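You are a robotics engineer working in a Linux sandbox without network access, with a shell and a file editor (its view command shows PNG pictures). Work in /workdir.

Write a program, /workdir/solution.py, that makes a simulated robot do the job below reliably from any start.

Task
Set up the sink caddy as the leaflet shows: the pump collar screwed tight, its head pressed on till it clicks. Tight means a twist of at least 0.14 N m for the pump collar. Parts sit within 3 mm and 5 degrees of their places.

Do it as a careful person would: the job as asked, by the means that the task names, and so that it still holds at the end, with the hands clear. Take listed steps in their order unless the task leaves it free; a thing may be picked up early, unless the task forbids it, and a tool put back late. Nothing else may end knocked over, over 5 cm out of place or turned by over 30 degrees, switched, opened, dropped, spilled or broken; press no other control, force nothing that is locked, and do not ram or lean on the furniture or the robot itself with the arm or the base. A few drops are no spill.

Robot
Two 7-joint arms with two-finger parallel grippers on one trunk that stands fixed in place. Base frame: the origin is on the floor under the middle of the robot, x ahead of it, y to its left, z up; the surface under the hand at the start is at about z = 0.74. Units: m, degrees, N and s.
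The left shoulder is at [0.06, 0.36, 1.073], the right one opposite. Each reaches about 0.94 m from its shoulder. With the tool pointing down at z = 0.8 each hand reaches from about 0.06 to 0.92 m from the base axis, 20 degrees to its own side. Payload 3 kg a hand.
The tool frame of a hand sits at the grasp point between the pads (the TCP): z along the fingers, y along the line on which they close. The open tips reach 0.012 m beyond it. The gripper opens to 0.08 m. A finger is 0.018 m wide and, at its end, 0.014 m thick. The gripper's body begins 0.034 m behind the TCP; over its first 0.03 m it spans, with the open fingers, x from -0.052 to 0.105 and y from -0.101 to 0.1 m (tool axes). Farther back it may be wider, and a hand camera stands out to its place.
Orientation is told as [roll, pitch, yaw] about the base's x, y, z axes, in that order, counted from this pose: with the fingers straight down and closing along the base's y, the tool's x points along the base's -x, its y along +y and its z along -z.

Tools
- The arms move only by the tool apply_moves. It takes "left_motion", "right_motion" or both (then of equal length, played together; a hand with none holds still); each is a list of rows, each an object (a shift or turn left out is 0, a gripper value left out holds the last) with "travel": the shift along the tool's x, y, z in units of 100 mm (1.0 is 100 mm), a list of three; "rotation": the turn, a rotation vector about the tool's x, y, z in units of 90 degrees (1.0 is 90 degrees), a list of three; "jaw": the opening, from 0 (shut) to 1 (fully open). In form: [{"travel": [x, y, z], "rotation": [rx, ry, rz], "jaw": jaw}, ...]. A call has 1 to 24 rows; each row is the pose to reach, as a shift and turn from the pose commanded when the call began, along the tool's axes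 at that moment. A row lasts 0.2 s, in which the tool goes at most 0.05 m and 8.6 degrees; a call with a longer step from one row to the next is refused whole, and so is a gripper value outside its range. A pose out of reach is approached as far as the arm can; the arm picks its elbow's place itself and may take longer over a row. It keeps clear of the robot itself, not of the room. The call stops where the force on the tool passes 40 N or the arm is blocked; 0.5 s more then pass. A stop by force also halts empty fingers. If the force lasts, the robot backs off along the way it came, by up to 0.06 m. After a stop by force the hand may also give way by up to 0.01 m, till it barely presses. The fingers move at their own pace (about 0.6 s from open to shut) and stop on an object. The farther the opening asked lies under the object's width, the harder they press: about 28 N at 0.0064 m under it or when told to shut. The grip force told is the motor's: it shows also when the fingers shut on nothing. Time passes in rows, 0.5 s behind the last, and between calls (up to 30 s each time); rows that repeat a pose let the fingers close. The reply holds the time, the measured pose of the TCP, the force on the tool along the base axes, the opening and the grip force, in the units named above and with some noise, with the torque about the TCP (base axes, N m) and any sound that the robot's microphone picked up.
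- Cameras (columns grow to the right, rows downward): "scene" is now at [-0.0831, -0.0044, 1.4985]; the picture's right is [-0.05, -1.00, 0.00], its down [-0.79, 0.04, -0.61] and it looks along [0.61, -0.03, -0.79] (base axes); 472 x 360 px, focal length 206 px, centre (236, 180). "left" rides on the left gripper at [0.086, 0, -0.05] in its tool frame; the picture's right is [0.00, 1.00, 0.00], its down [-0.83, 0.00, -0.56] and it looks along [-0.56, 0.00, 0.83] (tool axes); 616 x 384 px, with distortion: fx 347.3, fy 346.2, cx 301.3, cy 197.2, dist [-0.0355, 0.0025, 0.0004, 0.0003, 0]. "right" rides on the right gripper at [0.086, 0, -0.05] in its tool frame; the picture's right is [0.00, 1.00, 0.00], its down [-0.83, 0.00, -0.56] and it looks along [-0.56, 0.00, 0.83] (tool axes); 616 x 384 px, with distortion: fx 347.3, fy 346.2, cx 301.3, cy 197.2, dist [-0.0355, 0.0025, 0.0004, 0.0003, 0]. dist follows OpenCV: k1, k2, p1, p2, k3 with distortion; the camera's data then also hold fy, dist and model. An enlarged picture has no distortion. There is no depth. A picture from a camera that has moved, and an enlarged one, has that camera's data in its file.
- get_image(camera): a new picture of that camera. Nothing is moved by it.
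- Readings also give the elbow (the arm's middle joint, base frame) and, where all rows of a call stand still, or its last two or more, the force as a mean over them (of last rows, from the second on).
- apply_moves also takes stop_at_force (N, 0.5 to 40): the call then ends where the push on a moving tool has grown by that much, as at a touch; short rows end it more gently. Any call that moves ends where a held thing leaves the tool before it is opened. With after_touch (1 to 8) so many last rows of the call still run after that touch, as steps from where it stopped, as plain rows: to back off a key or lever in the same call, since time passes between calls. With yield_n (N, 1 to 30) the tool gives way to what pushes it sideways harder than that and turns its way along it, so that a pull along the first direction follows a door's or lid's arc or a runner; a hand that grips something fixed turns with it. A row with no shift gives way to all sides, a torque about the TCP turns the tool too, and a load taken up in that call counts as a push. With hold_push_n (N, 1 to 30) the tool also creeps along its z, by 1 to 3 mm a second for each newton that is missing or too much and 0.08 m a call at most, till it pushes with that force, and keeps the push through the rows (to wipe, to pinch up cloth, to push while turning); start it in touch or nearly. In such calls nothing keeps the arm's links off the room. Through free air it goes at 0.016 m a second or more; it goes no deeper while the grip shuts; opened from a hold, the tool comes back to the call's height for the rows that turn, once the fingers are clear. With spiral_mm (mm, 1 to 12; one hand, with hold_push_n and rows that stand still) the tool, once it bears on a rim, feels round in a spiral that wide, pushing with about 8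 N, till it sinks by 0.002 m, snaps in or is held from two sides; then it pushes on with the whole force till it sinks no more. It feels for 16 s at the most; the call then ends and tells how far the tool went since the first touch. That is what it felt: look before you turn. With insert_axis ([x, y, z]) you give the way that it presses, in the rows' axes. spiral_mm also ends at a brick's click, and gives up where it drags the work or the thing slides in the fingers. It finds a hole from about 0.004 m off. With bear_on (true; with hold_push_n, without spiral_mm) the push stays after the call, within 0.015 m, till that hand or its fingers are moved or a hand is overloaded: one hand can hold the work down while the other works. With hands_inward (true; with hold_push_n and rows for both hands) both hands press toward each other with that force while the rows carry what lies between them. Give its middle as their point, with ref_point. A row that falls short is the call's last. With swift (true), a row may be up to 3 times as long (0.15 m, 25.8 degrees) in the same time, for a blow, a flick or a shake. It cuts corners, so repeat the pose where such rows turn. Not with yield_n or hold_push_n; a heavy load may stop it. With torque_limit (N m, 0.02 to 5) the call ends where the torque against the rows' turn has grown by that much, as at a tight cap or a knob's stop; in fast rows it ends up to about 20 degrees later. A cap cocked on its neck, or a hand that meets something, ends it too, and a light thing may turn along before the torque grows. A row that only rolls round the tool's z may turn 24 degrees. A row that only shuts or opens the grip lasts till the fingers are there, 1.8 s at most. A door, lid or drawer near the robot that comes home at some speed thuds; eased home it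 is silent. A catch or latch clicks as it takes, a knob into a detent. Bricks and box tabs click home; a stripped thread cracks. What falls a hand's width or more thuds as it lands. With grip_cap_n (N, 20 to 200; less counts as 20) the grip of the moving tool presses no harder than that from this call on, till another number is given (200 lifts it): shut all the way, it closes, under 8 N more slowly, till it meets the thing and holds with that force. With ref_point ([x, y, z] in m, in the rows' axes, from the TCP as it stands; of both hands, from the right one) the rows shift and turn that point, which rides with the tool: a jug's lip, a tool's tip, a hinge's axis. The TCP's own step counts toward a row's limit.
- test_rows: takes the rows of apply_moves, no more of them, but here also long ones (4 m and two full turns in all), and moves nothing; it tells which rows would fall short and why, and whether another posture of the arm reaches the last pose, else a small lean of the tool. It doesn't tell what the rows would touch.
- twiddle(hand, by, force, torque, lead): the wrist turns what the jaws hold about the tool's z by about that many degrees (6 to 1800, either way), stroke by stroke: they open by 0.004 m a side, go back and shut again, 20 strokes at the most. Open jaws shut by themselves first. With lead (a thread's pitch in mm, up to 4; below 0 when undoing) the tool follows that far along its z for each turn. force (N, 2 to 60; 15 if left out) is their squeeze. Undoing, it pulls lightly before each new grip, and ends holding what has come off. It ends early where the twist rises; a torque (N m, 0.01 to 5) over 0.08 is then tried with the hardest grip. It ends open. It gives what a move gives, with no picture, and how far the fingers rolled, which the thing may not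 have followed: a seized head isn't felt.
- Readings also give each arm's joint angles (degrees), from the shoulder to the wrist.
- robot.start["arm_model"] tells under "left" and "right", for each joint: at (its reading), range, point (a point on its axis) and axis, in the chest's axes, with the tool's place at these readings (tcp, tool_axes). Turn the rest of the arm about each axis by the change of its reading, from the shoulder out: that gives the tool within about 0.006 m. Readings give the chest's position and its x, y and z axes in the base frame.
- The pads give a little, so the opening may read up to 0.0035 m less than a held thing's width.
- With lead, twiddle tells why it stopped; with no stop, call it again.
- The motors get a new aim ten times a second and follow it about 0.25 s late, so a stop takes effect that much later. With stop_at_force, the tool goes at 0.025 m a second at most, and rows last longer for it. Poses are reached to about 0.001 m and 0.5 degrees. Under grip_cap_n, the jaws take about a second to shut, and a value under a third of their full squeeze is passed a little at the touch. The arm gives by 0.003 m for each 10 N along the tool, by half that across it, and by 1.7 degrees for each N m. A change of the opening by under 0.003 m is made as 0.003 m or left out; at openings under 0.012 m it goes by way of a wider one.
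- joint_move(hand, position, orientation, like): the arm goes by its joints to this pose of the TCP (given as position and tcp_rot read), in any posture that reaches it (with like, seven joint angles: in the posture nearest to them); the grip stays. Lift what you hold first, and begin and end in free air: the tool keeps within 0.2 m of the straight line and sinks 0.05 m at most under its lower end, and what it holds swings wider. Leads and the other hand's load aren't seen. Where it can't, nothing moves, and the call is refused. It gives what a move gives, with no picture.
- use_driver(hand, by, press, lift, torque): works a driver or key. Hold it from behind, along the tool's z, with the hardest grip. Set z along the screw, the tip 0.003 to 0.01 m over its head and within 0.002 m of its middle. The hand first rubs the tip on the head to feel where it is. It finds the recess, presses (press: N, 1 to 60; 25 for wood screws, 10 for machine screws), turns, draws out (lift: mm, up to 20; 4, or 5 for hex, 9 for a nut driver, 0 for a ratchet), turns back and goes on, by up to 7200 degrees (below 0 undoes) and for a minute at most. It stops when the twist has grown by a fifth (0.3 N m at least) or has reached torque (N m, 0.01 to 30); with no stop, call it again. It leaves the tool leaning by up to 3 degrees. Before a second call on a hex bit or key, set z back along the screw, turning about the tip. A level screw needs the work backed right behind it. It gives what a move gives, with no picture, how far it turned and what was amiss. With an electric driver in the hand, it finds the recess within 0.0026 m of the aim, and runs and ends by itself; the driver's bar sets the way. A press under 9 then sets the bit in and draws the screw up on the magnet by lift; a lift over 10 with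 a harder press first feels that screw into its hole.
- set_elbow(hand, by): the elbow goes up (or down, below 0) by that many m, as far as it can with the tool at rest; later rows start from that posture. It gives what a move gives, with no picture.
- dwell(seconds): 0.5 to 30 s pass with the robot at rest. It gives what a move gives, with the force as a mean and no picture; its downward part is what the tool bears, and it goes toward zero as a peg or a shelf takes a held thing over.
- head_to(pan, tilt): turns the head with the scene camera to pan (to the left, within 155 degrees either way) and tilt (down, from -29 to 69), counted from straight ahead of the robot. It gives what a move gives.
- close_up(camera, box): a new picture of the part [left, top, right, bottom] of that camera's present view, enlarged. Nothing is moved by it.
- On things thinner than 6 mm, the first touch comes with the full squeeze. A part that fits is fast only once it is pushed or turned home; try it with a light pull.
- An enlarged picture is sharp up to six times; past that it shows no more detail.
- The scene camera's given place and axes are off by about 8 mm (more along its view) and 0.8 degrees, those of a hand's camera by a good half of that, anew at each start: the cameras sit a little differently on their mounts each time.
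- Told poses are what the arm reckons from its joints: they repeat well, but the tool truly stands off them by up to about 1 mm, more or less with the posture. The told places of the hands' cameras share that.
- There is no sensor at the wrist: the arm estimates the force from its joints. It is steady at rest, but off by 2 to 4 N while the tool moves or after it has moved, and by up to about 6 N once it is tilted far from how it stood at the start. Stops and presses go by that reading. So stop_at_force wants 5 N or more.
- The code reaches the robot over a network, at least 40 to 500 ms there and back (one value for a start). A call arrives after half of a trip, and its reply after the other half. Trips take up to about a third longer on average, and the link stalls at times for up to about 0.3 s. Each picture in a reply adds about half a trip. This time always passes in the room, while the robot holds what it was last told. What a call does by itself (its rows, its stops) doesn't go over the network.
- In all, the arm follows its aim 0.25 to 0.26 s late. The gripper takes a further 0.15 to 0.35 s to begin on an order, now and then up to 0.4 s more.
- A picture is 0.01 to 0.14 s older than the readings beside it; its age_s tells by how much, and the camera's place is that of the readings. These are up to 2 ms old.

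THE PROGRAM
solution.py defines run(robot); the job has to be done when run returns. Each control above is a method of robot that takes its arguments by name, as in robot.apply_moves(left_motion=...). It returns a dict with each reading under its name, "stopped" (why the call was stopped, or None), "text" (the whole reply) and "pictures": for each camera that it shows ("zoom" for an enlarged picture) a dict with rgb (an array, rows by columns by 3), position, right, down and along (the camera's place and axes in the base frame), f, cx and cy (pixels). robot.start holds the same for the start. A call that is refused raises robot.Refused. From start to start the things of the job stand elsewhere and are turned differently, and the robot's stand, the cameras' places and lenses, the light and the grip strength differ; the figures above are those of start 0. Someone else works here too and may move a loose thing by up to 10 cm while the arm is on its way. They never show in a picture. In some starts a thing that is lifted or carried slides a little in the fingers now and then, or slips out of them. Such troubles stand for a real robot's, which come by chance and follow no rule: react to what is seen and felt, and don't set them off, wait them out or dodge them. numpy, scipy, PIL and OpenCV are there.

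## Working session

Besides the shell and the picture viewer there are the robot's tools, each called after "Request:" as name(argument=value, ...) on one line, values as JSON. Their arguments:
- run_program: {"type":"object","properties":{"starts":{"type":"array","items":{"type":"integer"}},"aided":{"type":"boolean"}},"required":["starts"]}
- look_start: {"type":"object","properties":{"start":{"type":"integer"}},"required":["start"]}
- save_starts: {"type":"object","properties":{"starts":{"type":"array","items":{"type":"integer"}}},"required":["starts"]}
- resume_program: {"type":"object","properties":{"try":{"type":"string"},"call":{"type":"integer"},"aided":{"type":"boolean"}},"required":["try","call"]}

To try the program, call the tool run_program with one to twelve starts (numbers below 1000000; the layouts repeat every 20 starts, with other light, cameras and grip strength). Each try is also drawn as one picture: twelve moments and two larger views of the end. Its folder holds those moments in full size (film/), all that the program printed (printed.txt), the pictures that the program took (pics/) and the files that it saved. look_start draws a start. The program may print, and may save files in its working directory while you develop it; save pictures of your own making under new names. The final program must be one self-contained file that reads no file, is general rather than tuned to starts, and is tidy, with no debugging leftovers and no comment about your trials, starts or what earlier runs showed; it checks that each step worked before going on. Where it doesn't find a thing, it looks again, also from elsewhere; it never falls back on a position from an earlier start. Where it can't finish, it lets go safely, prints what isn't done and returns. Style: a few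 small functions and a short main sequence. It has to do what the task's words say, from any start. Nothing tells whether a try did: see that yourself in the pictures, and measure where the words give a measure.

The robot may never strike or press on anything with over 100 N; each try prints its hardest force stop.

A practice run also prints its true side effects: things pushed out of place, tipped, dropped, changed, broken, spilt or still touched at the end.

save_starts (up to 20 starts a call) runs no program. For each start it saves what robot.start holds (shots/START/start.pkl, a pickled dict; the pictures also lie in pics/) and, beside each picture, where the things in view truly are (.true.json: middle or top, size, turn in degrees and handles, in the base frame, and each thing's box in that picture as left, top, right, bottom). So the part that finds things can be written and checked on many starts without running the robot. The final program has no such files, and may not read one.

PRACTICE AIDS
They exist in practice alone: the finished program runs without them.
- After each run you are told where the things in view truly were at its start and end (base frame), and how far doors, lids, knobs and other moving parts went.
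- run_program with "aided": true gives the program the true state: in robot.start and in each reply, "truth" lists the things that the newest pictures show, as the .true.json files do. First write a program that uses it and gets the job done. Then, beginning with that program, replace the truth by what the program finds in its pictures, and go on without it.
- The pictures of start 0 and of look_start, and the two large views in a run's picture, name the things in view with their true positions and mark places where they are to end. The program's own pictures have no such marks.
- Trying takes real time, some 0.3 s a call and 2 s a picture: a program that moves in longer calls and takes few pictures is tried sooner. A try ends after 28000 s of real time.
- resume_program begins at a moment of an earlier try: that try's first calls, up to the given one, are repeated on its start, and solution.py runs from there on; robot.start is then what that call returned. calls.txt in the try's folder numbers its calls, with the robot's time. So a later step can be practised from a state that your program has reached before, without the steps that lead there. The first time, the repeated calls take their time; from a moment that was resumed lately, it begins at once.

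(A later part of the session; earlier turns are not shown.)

```bash
cd /workdir && cat src/a_geometry.py src/b_models.py
```

```text
"""Set up the sink caddy as its leaflet shows.

Every thing is a small solid model.  The models are found in the pictures by colour and outline, and the same models
serve to plan grasps and paths that touch nothing else.  Lengths are in metres (model sizes in mm), angles in degrees.
"""
from collections import Counter, namedtuple
from contextlib import suppress
from functools import lru_cache

import cv2
import numpy as np
from numpy.linalg import inv, norm
from scipy.sparse.csgraph import dijkstra
from scipy.spatial.transform import Rotation

X, Y, Z = np.eye(3)
TABLE_Z = 0.74
RANDOM = np.random.default_rng(0)


class Trouble(Exception):
    """A step did not work."""


class NoWay(Trouble):
    """An arm cannot get where it is wanted."""


class Refusal(Trouble):
    """The robot would not do what it was asked."""


def in_batches(size, function, *stacks):
    """The function of the stacks, worked out for a few of their entries at a time."""
    return np.concatenate([function(*[stack[k:k + size] for stack in stacks]) for k in range(0, max(len(stacks[0]), 1), size)])


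# ------------------------------------------------------------------ poses (4 x 4 matrices, or stacks of them)

def pose(place=(0, 0, 0), turn=(0, 0, 0)):
    """The pose with this place and this rotation vector."""
    place, turn = np.broadcast_arrays(np.array(place, float), np.array(turn, float))
    T = np.tile(np.eye(4), place.shape[:-1] + (1, 1))
    T[..., :3, :3] = Rotation.from_rotvec(np.radians(turn).reshape(-1, 3)).as_matrix().reshape(place.shape + (3,))
    T[..., :3, 3] = place
    return T


def turned(axis, angles):
    return pose(turn=np.multiply.outer(angles, axis))


def frame(place, z, y):
    """The pose at this place whose z axis is z and whose y axis is as near to y as can be."""
    z = unit(z)
    x = unit(np.cross(y, z))
    T = pose(np.asarray(place) + 0 * x)
    T[..., :3, :3] = np.stack(np.broadcast_arrays(x, np.cross(z, x), z), -1)
    return T


def circle(count):
    angles = (np.arange(count) + 0.5) * 2 * np.pi / count
    return np.c_[np.cos(angles), np.sin(angles), 0 * angles]


def unit(v):
    return v / np.maximum(norm(v, axis=-1, keepdims=True), 1e-12)


def turn_of(T):
    R = T[..., :3, :3]
    return Rotation.from_matrix(R.reshape(-1, 3, 3)).as_rotvec(degrees=True).reshape(R.shape[:-1])


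def carry(T, points):
    return points @ np.swapaxes(T[..., :3, :3], -1, -2) + T[..., None, :3, 3]


def every(*stacks):
    """All products of one pose from each stack."""
    out = np.eye(4)[None]
    for stack in stacks:
        out = (out[:, None] @ np.reshape(stack, (1, -1, 4, 4))).reshape(-1, 4, 4)
    return out


def between(A, B, shares):
    """Poses on the straight way from A to B."""
    step = inv(A) @ B
    return A @ pose(np.outer(shares, step[:3, 3]), np.outer(shares, turn_of(step)))


def gap(A, B):
    """Distance and angle between two poses."""
    step = inv(A) @ B
    return norm(step[..., :3, 3], axis=-1), norm(turn_of(step), axis=-1)


def lean(T):
    return np.degrees(np.arccos(np.clip(T[..., 2, 2], -1, 1)))


# ------------------------------------------------------------------ solid models

# Colours as log(red / green), log(green / blue) and log brightness, less the table's, and the tolerances of these.
COLOURS = {"white": (-0.11, -0.22, 0.1, 0.06, 0.08, 0.45), "black": (-0.05, -0.2, -1.3, 0.15, 0.2, 0.45),
           "slate": (-0.14, -0.28, -0.75, 0.06, 0.08, 0.5), "steel": (-0.12, -0.24, -0.1, 0.07, 0.1, 0.6),
           "amber": (0.42, 0.38, -0.85, 0.15, 0.25, 0.5), "pink": (0.42, -0.11, -0.35, 0.12, 0.1, 0.5),
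           "maroon": (0.42, -0.17, -0.95, 0.15, 0.1, 0.45), "walnut": (0.11, -0.05, -0.6, 0.07, 0.1, 0.35),
           "wood": (0.09, 0.15, -0.35, 0.06, 0.11, 0.45), "bristle": (-0.03, 0.05, -0.3, 0.05, 0.08, 0.5),
           "paper": (-0.11, -0.24, 0.05, 0.06, 0.08, 0.4), "chrome": (0, 0, -0.5, 0.15, 0.25, 0.6),
           "table": (0, 0, 0, 0.05, 0.07, 0.45), None: (9, 9, 9, 1, 1, 1)}
VIEWS = np.array([(np.sqrt(1 - z * z) * np.cos(2.4 * k), np.sqrt(1 - z * z) * np.sin(2.4 * k), z)
                  for k, z in enumerate(np.linspace(-1, 1, 150))], np.float32)


def box(low, high, colour=None, bevel=0.0, at=np.eye(4)):
    low, high = np.array([low, high]) / 1000
    return dict(T=at @ pose((low + high) / 2), half=(high - low) / 2, slope=0.0, round=False,
                bevel=bevel / 1000, colour=colour)


def rod(a, b, radius, colour=None, bevel=0.0, end_radius=None):
    """A cylinder or cone from a to b; a bare number stands for that height on the z axis."""
    a, b = [np.array(p if np.ndim(p) else (0, 0, p)) / 1000 for p in (a, b)]
    ra, rb, length = radius / 1000, (end_radius or radius) / 1000, norm(b - a)
    return dict(T=frame((a + b) / 2, b - a, (0.3, 0.8, 0.5)), half=np.array([ra + rb, ra + rb, length]) / 2,
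                slope=(rb - ra) / length, round=True, bevel=bevel / 1000, colour=colour)


def lathe(profile, colour):
    """Cones along the z axis through these (height, radius) points."""
    return [rod(z0, z1, r0, colour, end_radius=r1) for (z0, r0), (z1, r1) in zip(profile, profile[1:])]


class Shape:
    """Boxes and rods joined, less the cuts, which are open upward.  Pieces without a colour have no outline."""

    def __init__(self, solids, cuts=()):
        self.pieces, self.solids = list(solids) + list(cuts), len(solids)
        T, half, self.slope, self.round, self.bevel = [
            np.array([p[key] for p in self.pieces], np.float32) for key in ("T", "half", "slope", "round", "bevel")]
        self.into, self.core = inv(T)[:, :3].transpose(1, 0, 2), (half - self.bevel[:, None]).T
        corners = carry(T, half[:, None] * (np.indices((2, 2, 2)).reshape(3, -1).T * 2 - 1))[:self.solids]
        self.low, self.high = corners.min((0, 1)), corners.max((0, 1))
        self.middle, self.radius = (self.low + self.high) / 2, norm(self.high - self.low) / 2
        self.memo = {}

    def piece_distances(self, points):
        local = self.into[..., :3] @ points.reshape(-1, 3).T.astype(np.float32) + self.into[..., 3:]
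        q = np.abs(local) - self.core[..., None]
        k = self.round > 0
        radii = self.core[0, k, None] + self.slope[k, None] * np.clip(local[2, k], -self.core[2, k, None], self.core[2, k, None])
        q[0, k] = np.hypot(local[0, k], local[1, k]) - radii
        q[1, k] = -1
        q[2, self.solids:] = -local[2, self.solids:] - self.core[2, self.solids:, None]
        return np.sqrt((np.maximum(q, 0) ** 2).sum(0)) + np.minimum(q.max(0), 0) - self.bevel[:, None]

    def distance(self, points):
        """Signed distance of points from the surface."""
        def of(some):
            d = self.piece_distances(some)
            return np.maximum(d[:self.solids].min(0), -d[self.solids:].min(0, initial=1))
        return in_batches(20000, of, points.reshape(-1, 3)).reshape(points.shape[:-1])

    def normals(self, points):
        return unit(np.stack([self.distance(points + e) - self.distance(points - e) for e in np.eye(3) * 2e-4], -1))

    def surface(self, step):
        """Points all over the surface, about a step apart."""
        if step not in self.memo:
            axes = [np.linspace(a - 0.6 * step, b + 0.6 * step, int((b - a) / step) + 3) for a, b in zip(self.low, self.high)]
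            points = np.stack(np.meshgrid(*axes), -1).reshape(-1, 3)
            points = points[np.abs(self.distance(points) - 0.45 * step) < 0.6 * step]
            for _ in range(4):
                points = points - self.normals(points) * self.distance(points)[:, None]
            self.memo[step] = points[np.abs(self.distance(points)) < 5e-4].astype(np.float32)
        return self.memo[step]

    def skeleton(self):
        """Points, tangents and radii of the lines round which the outline can run."""
        if "skeleton" not in self.memo:
            step, lines = max(0.0015, self.radius / 50), []
            for piece in filter(lambda piece: piece["colour"], self.pieces):
                T, bevel = piece["T"], piece["bevel"]
                for points, tangents, radii in piece_lines(piece["half"] - bevel, piece["slope"], piece["round"], step):
                    lines.append(np.c_[carry(T, points), (tangents + 0 * points) @ T[:3, :3].T, radii + bevel + 0 * points[:, 0]])
            lines = np.vstack(lines)
            ring = carry(frame(lines[:, :3], lines[:, 3:6], (0.3, 0.8, 0.5)), circle(24) * 5e-4)
            inside = (self.distance(ring) < 0).mean(1)
            self.memo["skeleton"] = lines[(lines[:, 6] > 0) | (np.abs(inside - 0.5) > 0.07) & (np.abs(inside - 0.5) < 0.45)]
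        lines = self.memo["skeleton"]
        return lines[:, :3], lines[:, 3:6], lines[:, 6:]

    def in_line(self, points, eye):
        """Whether the shape comes near any line from a point to the eye."""
        rays = unit(eye - points)
        return (norm(np.cross(self.middle - points, rays), axis=1) < self.radius).any()

    def blocks(self, points, eye, depth=2e-4):
        """Whether the shape stands between each point and the eye."""
        rays = unit(eye - points)
        middle = ((self.middle - points) * rays).sum(1)
        first = np.maximum(middle - self.radius, 0.001)
        last = np.minimum(middle + self.radius, norm(eye - points, axis=1))
        near = (last > first) & (norm(points + middle[:, None] * rays - self.middle, axis=1) < self.radius)
        along = first[near, None] + (last - first)[near, None] * np.linspace(0, 1, 28) ** 2
        hit = np.zeros(len(points), bool)
        hit[near] = self.distance(points[near, None] + along[..., None] * rays[near, None]).min(1, initial=1) < -depth
        return hit

    def outline(self, eye):
        """Points and tangents of the edges and the silhouette that are seen from the eye."""
        points, tangents, radii = self.skeleton()
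        out, thick = unit(np.cross(tangents, eye - points)) * radii, radii[:, 0] > 0
        points, tangents = np.r_[points + out, (points - out)[thick]], np.r_[tangents, tangents[thick]]
        keep = (np.abs(self.distance(points)) < 2e-4) & (norm(np.cross(tangents, unit(eye - points)), axis=1) > 0.3)
        points, tangents = points[keep], tangents[keep]
        keep = ~self.blocks(points, eye)
        return points[keep], tangents[keep]

    def hulls(self):
        """For each solid piece, but for a slab that others may lie on, points that enclose it."""
        corners = np.indices((2, 2, 2)).reshape(3, -1).T * 2 - 1
        rims = np.r_[circle(12) + Z, circle(12) - Z]
        return [carry(p["T"], (rims if p["round"] else corners) * (p["half"] + 0.001))
                for p in self.pieces[:self.solids] if p["colour"] != "walnut"]

    def skin(self):
        """Points of the surface in no order, each with its colour, that colour's tolerance and its normal."""
        if "skin" not in self.memo:
            points = RANDOM.permutation(self.surface(max(0.0015, self.radius / 25)))
            colours = [COLOURS[self.pieces[k]["colour"]] for k in np.abs(self.piece_distances(points)).argmin(0)]
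            self.memo["skin"] = np.c_[points, colours, self.normals(points)]
        return self.memo["skin"]

    def templates(self, views):
        """A table with, at least for these VIEWS, samples of the outline (point, tangent) and of the skin."""
        table, skin = self.memo.setdefault("templates", np.zeros((len(VIEWS), 96, 15), np.float32)), self.skin()
        for view in np.unique(views[table[views, 0, -1] == 0]):
            eye = self.middle + 0.45 * VIEWS[view]
            outline = np.hstack(self.outline(eye))
            facing = skin[skin[:, 9:] @ VIEWS[view] > RANDOM.uniform(0.2, 1, len(skin))][:250]
            facing = facing[~self.blocks(facing[:, :3], eye), :9]
            table[view] = np.c_[np.resize(RANDOM.permutation(outline), (96, 6)), np.resize(facing, (96, 9))] + 1e-9
        return table


def piece_lines(core, slope, is_round, step):
    """The edges of a box, or the rims and the axis of a rod, as (points, tangents, radii)."""
    def span(half):
        count = int(2 * half / step)
        return (np.arange(count) + 0.5) / max(count, 1) * 2 * half - half

    if is_round:
        yield np.outer(span(core[2]), Z), Z, core[0] + slope * span(core[2])
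        for z in (-core[2], core[2]):
            radius = core[0] + slope * z
            spokes = circle(int(2 * np.pi * radius / step) + 6)
            yield spokes * radius + z * Z, np.cross(Z, spokes), 0.0
    else:
        for axis in range(3):
            for signs in ((0, 1, 1), (0, 1, -1), (0, -1, 1), (0, -1, -1)):
                yield np.outer(span(core[axis]), np.eye(3)[axis]) + core * np.roll(signs, axis), np.eye(3)[axis], 0.0



# ------------------------------------------------------------------ the things (origins at the bottom middle)

PALM = Shape([box((-20, -102, -70), (20, 102, -34), bevel=3), box((-26, -103, -125), (26, 103, -60), bevel=5),
              box((-53, -17, -80), (-20, 17, -43)), box((71, -14, -81), (109, 14, -46), bevel=8),
              rod((25, 0, -93), (85, 0, -68), 8), rod(-150, -100, 45), box((-40, -89, -150), (40, 89, -107), bevel=10)])
FINGER = Shape([box((-9, 0, -8), (9, 14.5, 12)), box((-10, 5, -22), (10, 21, -8)), box((-11, 10, -36), (11, 26, -20))])

TIPS = Shape([box((8, 49.5 * side - 2.25 + 2.25 * side, -6), (9, 49.5 * side + 2.25 + 2.25 * side, 9.5), "white") for side in (-1, 1)]
             + [box((7, 44 * side - 5.5, -6), (8, 44 * side + 5.5, 9.5), "black") for side in (-1, 1)])


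@lru_cache
def sponge(thick=1.0, wide=1.0):
    """The scourer, squeezed to these shares of its thickness and width."""
    return Shape([box((a * thick, -34 * wide, 0), (b * thick, 34 * wide, 90), colour, 2.3 * min(thick, wide))
                  for a, b, colour in ((-15, 7.5, "pink"), (7.5, 15, "maroon"))])


SHEET = pose((0, -0.0965, 0), (-30, 0, 0))
RAIL_PATH = [(x * side, 0, z) for side in (-1, 1) for x, z in ((90, 0), (90, 116), (87.3, 126), (80, 133.3), (70, 136))[::-side]]
SHAPES = {
    "mast": Shape([rod((-120, 0, 700), (-120, 0, 1450), 45), rod((-110, 0, 1400), (-110, 0, 1600), 100)]),
    "unseen low": Shape([box((250, -800, 740), (1200, 700, 890))]),
    "unseen high": Shape([box((700, -400, 740), (1200, 300, 1010))]),
    "leaflet": Shape([box((-210, 0, 0), (210, 2, 306), "paper", at=SHEET), box((-208, -20, 0), (208, 95, 110)),
                      box((-208, 2, 20), (208, 30, 300), at=SHEET), box((-208, 30, 0), (208, 95, 250))]),
    "board": Shape([box((-200, -90, 0), (200, 90, 12), "walnut", 1), rod((60, 30, 12), (60, 30, 98), 11.5, "wood")]
                   + [box((x - 12, 58, 12), (x + 12, 82, 31), "wood") for x in (-170, 10)], [rod((60, 30, 80), (60, 30, 98), 8, "black")]),
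    "caddy": Shape([box((-125, -65, 0), (125, 65, 34), "slate")],
                   [box((-106, -37, 14), (-54, 15, 34), "slate"), box((-20.3, -56.3, 14), (20.3, 34.3, 34), "slate"),
                    rod((80, -11, 14), (80, -11, 34), 28, "slate")] + [rod((x, 50, 14), (x, 50, 34), 4.55, "slate") for x in (-90, 90)]),
    "bottle": Shape([box((-25, -25, 0), (25, 25, 85), "amber", 4), rod(84, 99, 12, "amber")], [rod(85, 99, 8.7, "black")]),
    "collar": Shape(lathe([(-70.8, 3.1), (-18, 3.1), (-10.3, 7), (1, 7)], "white")
                    + [rod(0, 17.5, 16.5, "black"), rod(17, 29.5, 6.8, "black"), rod(29, 40.2, 4, "black")]),
    "head": Shape([rod(0, 20.5, 12.4, "chrome"), rod(20.5, 22, 12.4, "steel", end_radius=11), box((-3.8, -42.3, 13), (3.8, -10, 20.3), "steel", 1.3)]),
    "grid": Shape([box((-19, -44, 0), (19, 44, 5), "white")] + [box((-19, y - 1.5, 0), (19, y + 1.5, 42), "white") for y in (-42.5, 42.5)],
                  [box((-12, y - 2, 1), (12, y + 2, 5), "black") for y in range(-30, 31, 12)]),
    "scourer": sponge(),
    "cup": Shape([rod(0, 38, 27, "white")], [rod(5, 38, 23.8, "white")]),
    "brush": Shape(lathe([(0, 21.5), (28, 19.5)], "bristle")
                   + lathe([(28, 20), (31, 21.2), (38, 21.3), (43, 11), (56, 15), (68, 14.8), (76, 8.7)], "wood")),
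    "rail": Shape([rod(a, b, 4, "chrome") for a, b in zip(RAIL_PATH, RAIL_PATH[1:])]),
}

STANDING, ON_SIDE, UPENDED = [(0, 0, 0)], [(90, 0, 0), (-90, 0, 0), (0, 90, 0), (0, -90, 0)], [(180, 0, 0)]
FURNITURE, UNSEEN = ("caddy", "board", "leaflet"), ("unseen low", "unseen high")

# The colour by which each thing is sought, and the ways it may rest (as rotation vectors; the likelier, the more often).
SOUGHT = {"caddy": ("slate", STANDING), "board": ("walnut", STANDING), "leaflet": ("paper", STANDING),
          "rail": ("chrome", ON_SIDE[:1]), "scourer": ("pink", 3 * STANDING + ON_SIDE), "bottle": ("amber", STANDING + ON_SIDE[:1]),
          "cup": ("white", 3 * STANDING + ON_SIDE[:1] + UPENDED), "grid": ("white", 8 * STANDING + ON_SIDE + UPENDED),
          "brush": ("wood", STANDING + ON_SIDE[:1]), "collar": ("black", ON_SIDE[:1]),
          "head": ("steel", 8 * STANDING + ON_SIDE[2:] + UPENDED)}
RAIL_STAND = pose((-0.08, 0.07, 0.012))      # where the board holds the rail
```

```bash
cd /workdir && cat src/c_vision.py
```

```text
# ------------------------------------------------------------------ pictures

LOGARITHMS = np.log(np.arange(256, dtype=np.float32) + 15)
OPPONENTS = np.array([(1, -1, 0), (0, 1, -1), (1 / 3, 1 / 3, 1 / 3)], np.float32)


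class Slack:
    """A small unknown shift and turn of a pose, with the size to be expected of it."""

    def __init__(self, spread, base=np.eye(4)):
        self.spread, self.offset, self.base, self.T = np.array(spread, float), np.zeros(6), base, base

    def add(self, step):
        self.offset = self.offset + step
        self.T = pose(self.offset[:3], self.offset[3:]) @ self.base


FIXED = (1e-6,) * 6
LOOSE = (0.02, 0.02, 0.02, 20, 20, 20)
LEVEL = (0.02, 0.02, 0.0005, 0.1, 0.1, 20)
MOUNT = (0.01, 0.01, 0.01, 1, 1, 1)
DRIFT = (0.001, 0.001, 0.001, 0.08, 0.08, 0.08)


class Mount(Slack):
    """How a camera sits on its hand, and what the table looks like in it."""
    table_colour = np.zeros(3, np.float32)


class Picture:
    """A picture from a hand's camera, with the solids (shape, pose) of the robot that may hide something in it.

    The hand stands off its told pose by a drift that differs with the arm's posture.
    """

    def __init__(self, data, tool, mount, drift, screens=()):
        self.data, self.tool, self.mount, self.drift, self.screens = data, tool, mount, drift, list(screens)
        self.focal = np.float32([data["f"], data.get("fy", data["f"])])
        self.centre = np.float32([data["cx"], data["cy"]]) - 0.5
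        self.bend = np.float32(data.get("dist", (0, 0)))
        self.size = np.array(data["rgb"].shape[1::-1])
        self.cover(())

    @property
    def camera(self):
        return self.tool @ self.drift.T @ self.mount.T

    def from_hand(self):
        """The same picture with the tool's frame for a world."""
        return Picture(self.data, np.eye(4), self.mount, Slack(FIXED))

    def pixels(self, points):
        seen = carry(inv(self.camera).astype(np.float32), points.reshape(-1, 3).astype(np.float32))
        return self.project(*seen.T).reshape(points.shape[:-1] + (2,))

    def project(self, x, y, z):
        x, y = x / np.maximum(z, 1e-3), y / np.maximum(z, 1e-3)
        square = np.minimum(x * x + y * y, 4)
        bend = 1 + square * (self.bend[0] + self.bend[1] * square)
        return np.stack([x * bend * self.focal[0] + self.centre[0], y * bend * self.focal[1] + self.centre[1]], -1)

    def shows(self, points, border=3):
        pixels = self.pixels(points)
        return ((pixels > border) & (pixels < self.size - 1 - border)).all(-1)

    def pixel_size(self, point):
        return max(carry(inv(self.camera), point)[0, 2], 0.03) / self.focal[0]

    def blurred(self, sigma):
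        return cv2.GaussianBlur(cv2.LUT(self.data["rgb"], LOGARITHMS), (0, 0), max(sigma, 0.7))

    def colours(self, sigma):
        """The picture's colours as in COLOURS."""
        return cv2.transform(self.blurred(sigma), OPPONENTS) - self.mount.table_colour

    def edges(self, sigma):
        """The doubled directions of the edges, spread by sigma."""
        dx, dy = [cv2.Sobel(self.colours(0.7) * np.float32([2.5, 2, 1]), -1, k, 1 - k, scale=1 / 8) for k in (1, 0)]
        xx, yy, xy = [(a * b).sum(2) for a, b in ((dx, dx), (dy, dy), (dx, dy))]
        edges = np.dstack([yy - xx, -2 * xy]) * (self.mask / (xx + yy + 0.05 ** 2))[..., None]
        return cv2.GaussianBlur(edges, (0, 0), sigma) * self.mask[..., None] * np.float32(min(np.hypot(1, sigma / 2), 2.3))

    def cover(self, solids):
        """Leave these solids and the robot out of the features from now on."""
        self.mask, self.layers = np.pad(np.ones(self.size[::-1] - 4, np.uint8), 2), {}
        for shape, T in self.screens + list(solids):
            for hull in shape.hulls():
                points = carry(T, hull)
                pixels = self.pixels(points[carry(inv(self.camera), points)[:, 2] > 0.01])
                if len(pixels) > 3:
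                    cv2.fillConvexPoly(self.mask, cv2.convexHull(pixels.round().astype(np.int32)), 0)

    def features(self, kind, step, pixels):
        """The "edges" or "colours" at these pixels, blurred by step pixels, with the mask as a last channel."""
        if (kind, step) not in self.layers:
            layer = np.dstack([self.edges(step) if kind == "edges" else self.colours(step / 2), self.mask])
            self.layers[kind, step] = np.ascontiguousarray(layer[::step, ::step])
        return sample(self.layers[kind, step], pixels / np.float32(step))

    def hidden(self, points, others=()):
        return ~self.shows(points) | hidden(points, self.camera[:3, 3], self.screens + list(others))


def hidden(points, eye, solids):
    out = np.zeros(len(points), bool)
    for shape, T in solids:
        if shape.in_line(carry(inv(T), points), carry(inv(T), eye)[0]):
            out |= shape.blocks(carry(inv(T), points), carry(inv(T), eye)[0], -0.0008)
    return out


def sample(layer, pixels):
    values = in_batches(30000, lambda rows: cv2.remap(layer, rows, None, cv2.INTER_LINEAR, borderMode=cv2.BORDER_REPLICATE),
                        pixels.reshape(-1, pixels.shape[-2], 2))
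    return values.reshape(pixels.shape[:-1] + (-1,))


# ------------------------------------------------------------------ fitting a model's outline to the edges in pictures

def match_edges(picture, shape, T, reach, others):
    """For the outline's points: their places, the directions across, the offsets to the best edge and its strength."""
    eye = picture.camera[:3, 3]
    points, tangents = shape.outline(carry(inv(T), eye)[0])
    points, tangents = carry(T, points), tangents @ T[:3, :3].T
    seen = ~picture.hidden(points, others)
    if seen.sum() < 8:
        return np.zeros((0, 3)), np.zeros((0, 3)), np.zeros(0), np.zeros(0)
    points, tangents = points[seen], tangents[seen]
    pixel = picture.pixel_size(points.mean(0))
    step, across = max(reach / 8, 0.6 * pixel, 0.00012), unit(np.cross(tangents, points - eye))
    offsets = np.arange(-int(reach / step) - 3, int(reach / step) + 4) * step
    strips = points[:, None, None] + offsets[:, None] * across[:, None, None] \
        + np.array([-2.5, 0, 2.5])[:, None, None] * step * tangents[:, None, None]
    strips = sample(picture.blurred(0.7 * step / pixel), picture.pixels(strips))
    slopes = strips[:, :, 2:] - strips[:, :, :-2]
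    slopes = np.concatenate([slopes, 2 * (slopes - slopes.mean(-1, keepdims=True))], -1)
    sharp = np.maximum(norm(slopes.mean(1), axis=-1) - 0.7 * norm(slopes.std(1), axis=-1), 0)
    left, middle, right, offsets = sharp[:, :-2], sharp[:, 1:-1], sharp[:, 2:], offsets[2:-2]
    strength = middle ** 2 / (middle ** 2 + 0.09 ** 2) * ((middle >= left) & (middle >= right))
    best = np.arange(len(points)), (strength * np.exp(-0.7 * (offsets / offsets[-1]) ** 2)).argmax(1)
    fraction = 0.5 * (right - left)[best] / np.maximum((2 * middle - left - right)[best], 1e-6)
    return points, across, offsets[best[1]] + np.clip(fraction, -0.5, 0.5) * step, strength[best]


class Guess:
    """A model at a pose, the pictures that show it, and how far it may shift along and turn about the given axes."""

    def __init__(self, shape, T, pictures, give=FIXED, axes=np.eye(4)):
        self.shape, self.T, self.pictures, self.slack, self.axes, self.score = shape, T, pictures, Slack(give), axes, 0.0

    @property
    def pivot(self):
        return frame(carry(self.T, self.shape.middle)[0], self.axes[:3, 2], self.axes[:3, 1])

    def equations(self, slacks, reach, others):
        """For each point of the outline: how the slacks move it, how far off its edge lies and how strong that is."""
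        out = [np.zeros((0, 6 * len(slacks) + 2))]
        for picture in self.pictures:
            points, across, offsets, strengths = match_edges(picture, self.shape, self.T, reach, others)
            own, of_camera = levers(self.pivot, points, across), levers(picture.tool, points, -across)
            out.append(np.column_stack([own if slack is self.slack else of_camera * (slack in (picture.mount, picture.drift))
                                        for slack in slacks] + [offsets, strengths]))
        return np.vstack(out)


def adjust(guesses, others=(), reach=0.005, free=None):
    """Move the guesses till their outlines lie on the edges; each one's score tells how much of its outline does.

    The slacks in free (if not given, the drifts of the pictures) are fitted too.
    """
    free = [picture.drift for guess in guesses for picture in guess.pictures] if free is None else free
    slacks, finest = [guess.slack for guess in guesses] + list(dict.fromkeys(free)), 0.0007
    spread = np.concatenate([slack.spread for slack in slacks])
    for reach in np.r_[reach, np.geomspace(reach, finest, 2 + int(2 * np.log2(reach / finest)))]:
        parts = [guess.equations(slacks, reach, list(others) + [(g.shape, g.T) for g in guesses if g is not guess]) for guess in guesses]
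        rows, (offsets, strengths) = np.vstack(parts)[:, :-2], np.vstack(parts)[:, -2:].T
        step, pull = np.zeros(len(spread)), np.concatenate([slack.offset for slack in slacks]) / spread ** 2
        for scale in reach * np.array([0.7, 0.5, 0.35, 0.3]):
            weighted = rows.T * strengths / (1 + ((offsets - rows @ step) / scale) ** 2) ** 2 / (25 * scale ** 2)
            step = np.linalg.solve(weighted @ rows + np.diag(spread ** -2), weighted @ offsets - pull)
        for slack, shift in zip(slacks, step.reshape(-1, 6)):
            slack.add(shift)
        for guess, shift, part in zip(guesses, step.reshape(-1, 6), parts):
            guess.T = guess.pivot @ pose(shift[:3], shift[3:]) @ inv(guess.pivot) @ guess.T
            guess.score = (part[:, -1] * np.exp(-((part[:, -2] - part[:, :-2] @ step) / 0.0008) ** 2)).sum() / (len(part) + 10)
    return guesses


def fit(shape, T, pictures, others=(), reach=0.005, give=LOOSE, free=None):
    """The pose and the score of a single guess, once it is adjusted."""
    guess, = adjust([Guess(shape, T, pictures, give)], others, reach, free)
    return guess.T, guess.score


def levers(axes, points, directions):
    """How far points move along the directions for each shift along and turn about the axes."""
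    directions = directions @ axes[:3, :3]
    return np.c_[directions, np.radians(np.cross(carry(inv(axes), points), directions))]


# ------------------------------------------------------------------ searching for a model in pictures

def likeness(shape, poses, pictures, blur, count=96):
    """How well the model's outline and colours agree with the pictures, for each of the poses."""
    total, seen = np.zeros(len(poses)), np.zeros(len(poses))
    middles = (poses @ np.r_[shape.middle, 1])[:, :3]
    for picture in pictures:
        pixel = picture.pixel_size(np.median(middles, 0))
        shown = np.flatnonzero(picture.shows(middles, -shape.radius / pixel / 2))
        if not len(shown):
            continue
        T = (inv(picture.camera) @ poses[shown]).astype(np.float32)[:, :3]
        views = (np.einsum("nij,ni->nj", T[..., :3], T @ np.float32([*shape.middle, 1])) @ VIEWS.T).argmin(1)
        sampled = shape.templates(views)[views, :count].transpose(0, 2, 1)
        (x, y, z), (tx, ty, tz), skin = [(T[..., :3] @ sampled[:, k:k + 3] + T[..., 3:] * (k != 3)).transpose(1, 0, 2) for k in (0, 3, 6)]
        step = 2 ** round(np.log2(max(blur / pixel, 1)))
        edges = picture.features("edges", step, picture.project(x, y, z))
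        colours = picture.features("colours", step, picture.project(*skin[..., ::2]))
        u, v = tx * z - x * tz, ty * z - y * tz
        along = (edges[..., 0] * (u * u - v * v) + edges[..., 1] * 2 * u * v) / (u * u + v * v + 1e-9)
        misfit = (((colours[..., :3].transpose(0, 2, 1) - sampled[:, 9:12, ::2]) / sampled[:, 12:, ::2]) ** 2).sum(1)
        total[shown] += along.mean(1) + 0.6 * (colours[..., 3] * (1 / (1 + (misfit / 4) ** 2) - 0.5)).mean(1)
        seen[shown] += edges[..., 2].mean(1)
    return total / (seen + 0.5)


def search(shape, seeds, pictures, settle, doubt, blur, tilt):
    """The best few distinct poses that grow from the seeds; settle sets poses down on what lies under them."""
    first = in_batches(5000, lambda some: likeness(shape, some, pictures, blur, 16), seeds)
    poses = seeds[np.argsort(-first)[:len(seeds) // 8]]
    poses = poses[np.argsort(doubt(poses) - likeness(shape, poses, pictures, blur, 48))[:600]]
    poses = poses[distinct(shape, poses, 60)]
    for size in blur * np.geomspace(1, 0.25, 7):
        shifts = RANDOM.normal(size=(len(poses), 24, 6)) * RANDOM.uniform(0.2, 1.5, (len(poses), 24, 1)) * size
        shifts[:, 0] = 0
        middles = carry(poses, shape.middle[None])
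        turns = np.degrees(shifts[..., 3:] / shape.radius) * (1.5 * tilt, 1.5 * tilt, 1.5)
        tries = settle((pose(middles + shifts[..., :3], turns) @ pose(-middles) @ poses[:, None]).reshape(-1, 4, 4))
        scores = (likeness(shape, tries, pictures, size, 64) - doubt(tries)).reshape(len(poses), -1)
        order = np.argsort(-scores.max(1))[:max(6, int(0.65 * len(poses)))]
        poses = tries.reshape(len(poses), -1, 4, 4)[order, scores.argmax(1)[order]]
    return poses[distinct(shape, poses, 3)]


def distinct(shape, poses, count):
    """Numbers of the first poses that differ from all before them."""
    marks, left, out = carry(poses, shape.middle + np.r_[np.eye(3), -np.eye(3)] * (shape.high - shape.low) / 2), np.arange(len(poses)), []
    while len(left) and len(out) < count:
        out.append(left[0])
        left = left[norm(marks[left] - marks[left[0]], axis=-1).max(1) > 0.3 * shape.radius]
    return out
```

```bash
cd /workdir && cat src/d_arms.py
```

```text
# ------------------------------------------------------------------ the arms

DOWN = turned(Y, 180)
Load = namedtuple("Load", "name T width")     # what a hand holds, its pose in the tool's frame, its width there


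def hand_points(widths, step=0.008):
    """Points all over the hand, for each of these openings."""
    finger, fine, coarse = FINGER.surface(step * 0.6), PALM.surface(step), PALM.surface(step * 1.4)
    palm = np.r_[fine[fine[:, 2] > -0.07], coarse[coarse[:, 2] <= -0.07]]
    spread = np.r_[0 * palm, 0 * finger + Y / 2, 0 * finger - Y / 2]
    return np.float32(np.r_[palm, finger, finger * (1, -1, 1)] + np.multiply.outer(widths, spread))


def hand_room(distance, tools, widths):
    """The least of the distances of the hand's points, for each tool pose and opening."""
    return in_batches(100, lambda some, theirs: distance(carry(np.float32(some), hand_points(theirs))).min(1), tools, widths)


class Arm:
    """Kinematics, bulk and plain moves of one arm."""

    def __init__(self, link, side):
        model, chest = link.now["arm_model"][side], np.array(link.now["chest position"])
        self.link, self.side, self.zero = link, side, np.array(model["at"])
        self.low, self.high = np.array(model["range"]).T + [[6], [-6]]
        self.high[5] = 130
        self.pivots, self.axes = np.array(model["point"]) + chest, unit(np.array(model["axis"]))
        self.tool = frame(model["tcp"] + chest, model["tool_axes"][2], model["tool_axes"][1])
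        self.balls, self.trail = self.bulk(), []
        camera = link.now["pictures"][side]
        self.mount = Mount(MOUNT, inv(self.pose) @ frame(camera["position"], camera["along"], camera["down"]))
        self.aim = self.pose    # the commanded pose, from which rows count
        self.load = None

    def bulk(self):
        """Balls that cover the links: the link's number, the middle and the radius."""
        (shoulder, _, upper, elbow, wrist, _, flange), axes = self.pivots, self.axes
        back = axes[4] * np.sign(axes[4] @ (elbow - wrist))
        balls = [(2, shoulder + s * (upper - shoulder), 0.072) for s in (0.35, 0.6, 0.85)]
        balls += [(2, elbow + s * axes[3], 0.066) for s in (-0.05, 0, 0.05)]
        balls += [(4, wrist + s * back, 0.064) for s in (0.36, 0.3, 0.24, 0.18, 0.12)]
        balls += [(4, wrist + s * back + side * axes[5], 0.056) for s in (0, 0.07) for side in (-0.07, 0, 0.07)]
        balls += [(5, flange - s * self.tool[:3, 2], 0.057) for s in (0.06, 0.1, 0.14)]
        return [np.array(column) for column in zip(*balls)]

    joints = property(lambda self: np.array(self.link.now[self.side + "_joint angles"]))
    width = property(lambda self: self.link.now[self.side + "_gripper_width"])
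    force = property(lambda self: np.array(self.link.now[self.side + "_force"]))

    @property
    def pose(self):
        T = pose(self.link.now[self.side + "_position"])
        T[:3, :3] = Rotation.from_euler("xyz", self.link.now[self.side + "_tcp_rot"], degrees=True).as_matrix()
        return T @ DOWN

    def links(self, joints):
        steps = pose(self.pivots, (np.atleast_2d(joints) - self.zero)[..., None] * self.axes) @ pose(-self.pivots)
        for k in range(1, 7):
            steps[:, k] = steps[:, k - 1] @ steps[:, k]
        return steps

    def tool_at(self, joints):
        return self.links(joints)[:, 6] @ self.tool

    def balls_at(self, joints):
        link, middles, radii = self.balls
        return carry(self.links(joints)[:, link], middles[:, None])[:, :, 0], radii

    def solve(self, goals, joints, rounds=30):
        """Postures near the given ones that bring the tool to the goals, and whether they do."""
        joints = np.array(np.broadcast_to(joints, goals.shape[:-2] + (7,)), float).reshape(-1, 7)
        for _ in range(rounds):
            links = self.links(joints)
            tool = links[:, 6] @ self.tool
            axes = (links[..., :3, :3] @ self.axes[..., None])[..., 0]
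            levers = tool[:, None, :3, 3] - carry(links, self.pivots[:, None])[:, :, 0]
            J = np.concatenate([np.cross(axes, levers), 0.3 * axes], 2)
            error = np.c_[goals[..., :3, 3] - tool[:, :3, 3], 0.3 * np.radians(turn_of(goals @ inv(tool)))]
            if np.abs(error).max() < 1e-4:
                break
            step = np.degrees(J @ np.linalg.solve(J.swapaxes(1, 2) @ J + 2e-4 * np.eye(6), error[..., None]))[..., 0]
            joints = np.clip(joints + step / np.maximum(1, np.abs(step).max(1, keepdims=True) / 25), self.low, self.high)
        return joints, norm(error, axis=1) < 1e-3

    def move(self, goal, speed=0.15, **options):
        """Go straight to the goal; tells why the arm was stopped, or None."""
        distance, angle = gap(self.aim, goal)
        count = int(max(distance / speed / 0.2, angle / 7)) + 1
        steps = between(np.eye(4), inv(self.aim) @ goal, np.arange(1, count + 1) / count)[:24]
        self.aim = self.aim @ steps[-1]
        stopped = self.rows([dict(travel=list(10 * T[:3, 3]), rotation=list(turn_of(T) / 90)) for T in steps], **options)
        return stopped if stopped or count <= 24 else self.move(goal, speed, **options)

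    def rows(self, rows, **options):
        return self.call("apply_moves", **{self.side + "_motion": rows}, **options)

    def call(self, name, **arguments):
        """Make a call that moves this arm; tells why it was stopped, or None."""
        stopped = self.link.call(name, **arguments)["stopped"]
        if stopped or sum(gap(self.aim, self.pose) / np.array((0.002, 2))) > 1:
            self.aim = self.pose
        if self.load and (self.width < 0.001 or "left the tool" in str(stopped)):
            name, self.load = self.load.name, None
            raise Trouble(f"the {name} slipped out of the fingers")
        return stopped

    def grip(self, width):
        self.rows([dict(jaw=float(np.clip(width / 0.08, 0, 1)))])

    def swing(self, joints, goal=None):
        """Go by the joints to this posture, in stretches short enough for the robot; tells whether it accepted them."""
        start = self.joints
        tools = self.tool_at(np.linspace(start, joints, 9))
        chord = np.linspace(tools[0, :3, 3], tools[-1, :3, 3], 9)
        if norm(tools[:, :3, 3] - chord, axis=1).max() > 0.08 or tools[:, 2, 3].min() < chord[:, 2].min() - 0.03:
            return self.swing((start + joints) / 2) and self.swing(joints, goal)
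        goal = tools[-1] if goal is None else goal
        angles = Rotation.from_matrix((goal @ DOWN)[:3, :3]).as_euler("xyz", degrees=True)
        before, self.aim = self.aim, goal
        try:
            stopped = self.call("joint_move", hand=self.side, position=list(goal[:3, 3]), orientation=list(angles), like=list(joints))
        except Refusal:
            self.aim = before
            return False
        self.trail.append(start)
        if stopped:
            raise Trouble(f"the {self.side} arm was {stopped}")
        return True


class Link:
    """The robot with its newest readings and what it has heard of late."""

    def __init__(self, robot):
        self.robot, self.now, self.heard = robot, dict(robot.start), ""

    def call(self, name, **arguments):
        try:
            reply = getattr(self.robot, name)(**arguments)
        except self.robot.Refused as why:
            raise Refusal(f"{name} was refused: {why}")
        self.now.update(reply)
        self.heard += f" {reply.get('heard', '')}"
        return reply


# ------------------------------------------------------------------ the room and paths through it

class World:
    """What stands where."""
    FAR = 0.06

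    def __init__(self, robot):
        self.link = Link(robot)
        self.arms = [Arm(self.link, side) for side in ("left", "right")]
        self.poses, self.placed, self.fastened = {"mast": np.eye(4)}, [], []
        self.unsure = set(SOUGHT)               # the things that have to be looked for
        self.wall, self.front = 0.54, 0.25      # y of the side wall, x of the table's near edge

    def solids(self, *but):
        return [(SHAPES[name], T) for name, T in self.poses.items() if name in SOUGHT and name not in but]

    def other(self, arm):
        return self.arms[arm is self.arms[0]]

    def note(self, name, T):
        """Note a thing's pose, and take along what has been put in or on it."""
        for part in self.placed:
            if PARTS[part].host == name:
                self.note(part, T @ inv(self.poses[name]) @ self.poses[part])
        self.poses[name] = T

    def distance(self, points, skip=(), far=FAR, floor=True):
        """How far points are from the table, the side wall and the things that stand about; at most far."""
        flat = points.reshape(-1, 3)
        x, y, z = np.ascontiguousarray(flat.T, np.float32)
        out = np.minimum(np.minimum(z - np.float32(TABLE_Z * floor), np.float32(self.wall) - y), np.float32(far))
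        for name, T in self.poses.items():
            if name not in skip:
                shape = SHAPES[name]
                middle, half = carry(T, shape.middle)[0], np.abs(T[:3, :3]) @ (shape.high - shape.low) / 2 + far
                low, high = np.float32([middle - half, middle + half])
                near = np.flatnonzero((z < high[2]) & (x > low[0]) & (x < high[0]) & (y > low[1]) & (y < high[1]))
                if len(near):
                    out[near] = np.minimum(out[near], shape.distance(carry(inv(T), flat[near])))
        return out.reshape(points.shape[:-1])

    def room_for_arm(self, arm, joints):
        """Clearance of the arm's links from the room, and of the links and the hand from the other arm."""
        middles, radii = arm.balls_at(joints)
        room = (self.distance(middles, far=0.12) - radii).min(1)
        (mine, my_radii), (theirs, their_radii) = with_hand(arm, joints), with_hand(self.other(arm), self.other(arm).joints)
        apart = norm(mine[:, :, None] - theirs[0], axis=-1) - my_radii[:, None] - their_radii
        return np.minimum(room, apart.min((1, 2)))

    def room_for(self, arm, joints):
        """Clearance of the whole arm with what it holds, even if that slides down a little."""
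        tools = arm.tool_at(joints)
        points = carry(tools, hand_points(arm.width, 0.016))
        if arm.load:
            load = carry(tools @ arm.load.T, SHAPES[arm.load.name].surface(0.008))
            points = np.concatenate([points, load, load - 0.02 * Z], 1)
        return np.minimum(self.room_for_arm(arm, joints), self.distance(points).min(1))

    def free_way(self, arm, a, b, margin=0.02):
        """Whether the arm can swing from a to b; close to its ends the way may be as tight as they are."""
        count = int(np.abs(b - a).max() / 2.5) + 3
        room = self.room_for(arm, np.linspace(a, b, count))
        from_a = np.linspace(0, np.abs(b - a).max(), count) * 0.0004
        return (room >= np.minimum(margin, np.minimum(room[0] + from_a, room[-1] + from_a[::-1]) - 0.002)).all()

    def waypoints(self, arm, goal):
        """The arm's posture, the goal, and free postures on, over and around the straight way between them."""
        ends = np.array([arm.joints, goal])
        line = np.linspace(*ends, 5)
        tools = arm.tool_at(line)
        tools[:, :3, 3] = np.linspace(tools[0, :3, 3], tools[-1, :3, 3], 5)
        shifts = [(x, 0, z) for x in (0, -0.1, 0.07) for z in (0, 0.04, 0.08, 0.13, 0.2)]
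        over = arm.solve(every(pose(shifts), tools), np.tile(line, (len(shifts), 1)))[0]
        around = np.tile(line, (12, 1)) + RANDOM.normal(size=(60, 7)) * np.linspace(5, 35, 60)[:, None]
        nodes = np.clip(np.vstack([over, around, *arm.trail[-8:]]), arm.low, arm.high)
        return np.r_[ends, nodes[self.room_for(arm, nodes) > 0.025]]

    def route(self, arm, goal, direct=True):
        """Postures by which the arm can swing to the goal posture, low over the table if it carries something; or None."""
        nodes = self.waypoints(arm, goal)
        halfway = arm.tool_at((nodes[:, None] + nodes).reshape(-1, 7) / 2)[:, :3, 3].reshape(len(nodes), -1, 3)
        places = halfway.diagonal().T
        lengths = 2 * norm(halfway - places, axis=-1) + norm(nodes[:, None] - nodes, axis=-1) / 600
        if arm.load:
            overhang = np.maximum(self.front + 0.07 - np.minimum(halfway[..., 0], places[:, 0]), 0)
            lengths *= 1 + ((halfway[..., 2] - TABLE_Z) / 0.15) ** 2 + (overhang / 0.02) ** 2
        lengths = np.maximum(lengths, lengths.T) + 0.15
        lengths[0, 1] *= direct
        tested = set()
        while len(tested) < 400:
            before, path = dijkstra(lengths, indices=0, return_predecessors=True)[1], [1]
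            while path[0] > 0:
                path.insert(0, before[path[0]])
            if path[0] < 0:
                break
            step = next((step for step in zip(path, path[1:]) if step not in tested), None)
            if step is None:
                return nodes[path[1:]]
            tested.add(step)
            lengths[step] *= self.free_way(arm, *nodes[list(step)])
        return None

    def postures(self, arm, goals):
        """For each goal the best posture that reaches it clear of the room, and its cost (inf if there is none)."""
        goals = goals.reshape(-1, 4, 4)
        inward = 1 if arm.side == "left" else 0
        seeds = np.array([arm.joints] + [(a, 10, b, 110, c, 60, d) for a, b, c in ((0, 0, 0), (30, -20, 50), (-20, 30, -50))
                                         for d in (-130, 30)])
        goals = np.repeat(goals, len(seeds), 0)
        joints, reached = arm.solve(goals, np.tile(seeds, (len(goals) // len(seeds), 1)))
        room = np.full(len(goals), -1.0)
        if reached.any():
            room[reached] = in_batches(1000, lambda some: self.room_for_arm(arm, some), joints[reached])
        slack = np.minimum(joints - arm.low, arm.high - joints)
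        cost = (np.maximum(0, 20 - slack) ** 2).sum(1) / 400 + np.maximum(0, 45 - joints[:, 3]) / 20 \
            + np.maximum(0, 0.045 - room) * 40 + np.abs(joints[:, [0, 2, 4]]).sum(1) / 300 + norm(joints - arm.joints, axis=1) / 600
        cost = np.where(room > 0.012, cost, np.inf).reshape(-1, len(seeds))
        return joints.reshape(-1, len(seeds), 7)[np.arange(len(cost)), cost.argmin(1)], cost.min(1)

    def go(self, arm, goals, costs=0.0, margin=0.03):
        """Swing to the cheapest of the goals to which there is a way, and tell which that is."""
        goals = goals.reshape(-1, 4, 4)
        joints, cost = self.postures(arm, goals)
        cost = np.where(self.room_for(arm, joints) > margin, cost + costs, np.inf)
        for k in np.argsort(cost)[:min(12, np.isfinite(cost).sum())]:
            if self.follow(arm, joints[k], goals[k]):
                return k
        raise NoWay(f"no way for the {arm.side} arm")

    def follow(self, arm, joints, goal):
        """Swing to the posture, which puts the tool at the goal; tells whether a way was found."""
        if np.abs(joints - arm.joints).max() < 15 and sum(gap(arm.pose, goal) / np.array((0.003, 1))) < 1:
            return True
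        for attempt in range(4):
            route = self.route(arm, joints, direct=not attempt)
            if route is None:
                break
            if all(arm.swing(q) for q in route[:-1]) and arm.swing(joints, goal):
                return True
        return False


def with_hand(arm, joints):
    """The arm's balls and a few more that cover its hand."""
    middles, radii = arm.balls_at(joints)
    hand = carry(arm.tool_at(joints), np.array([(0, -0.06, -0.075), (0, 0.06, -0.075), (0, 0, -0.01), (0.08, 0, -0.065)]))
    return np.concatenate([middles, hand], 1), np.r_[radii, 0.068, 0.068, 0.06, 0.035]
```

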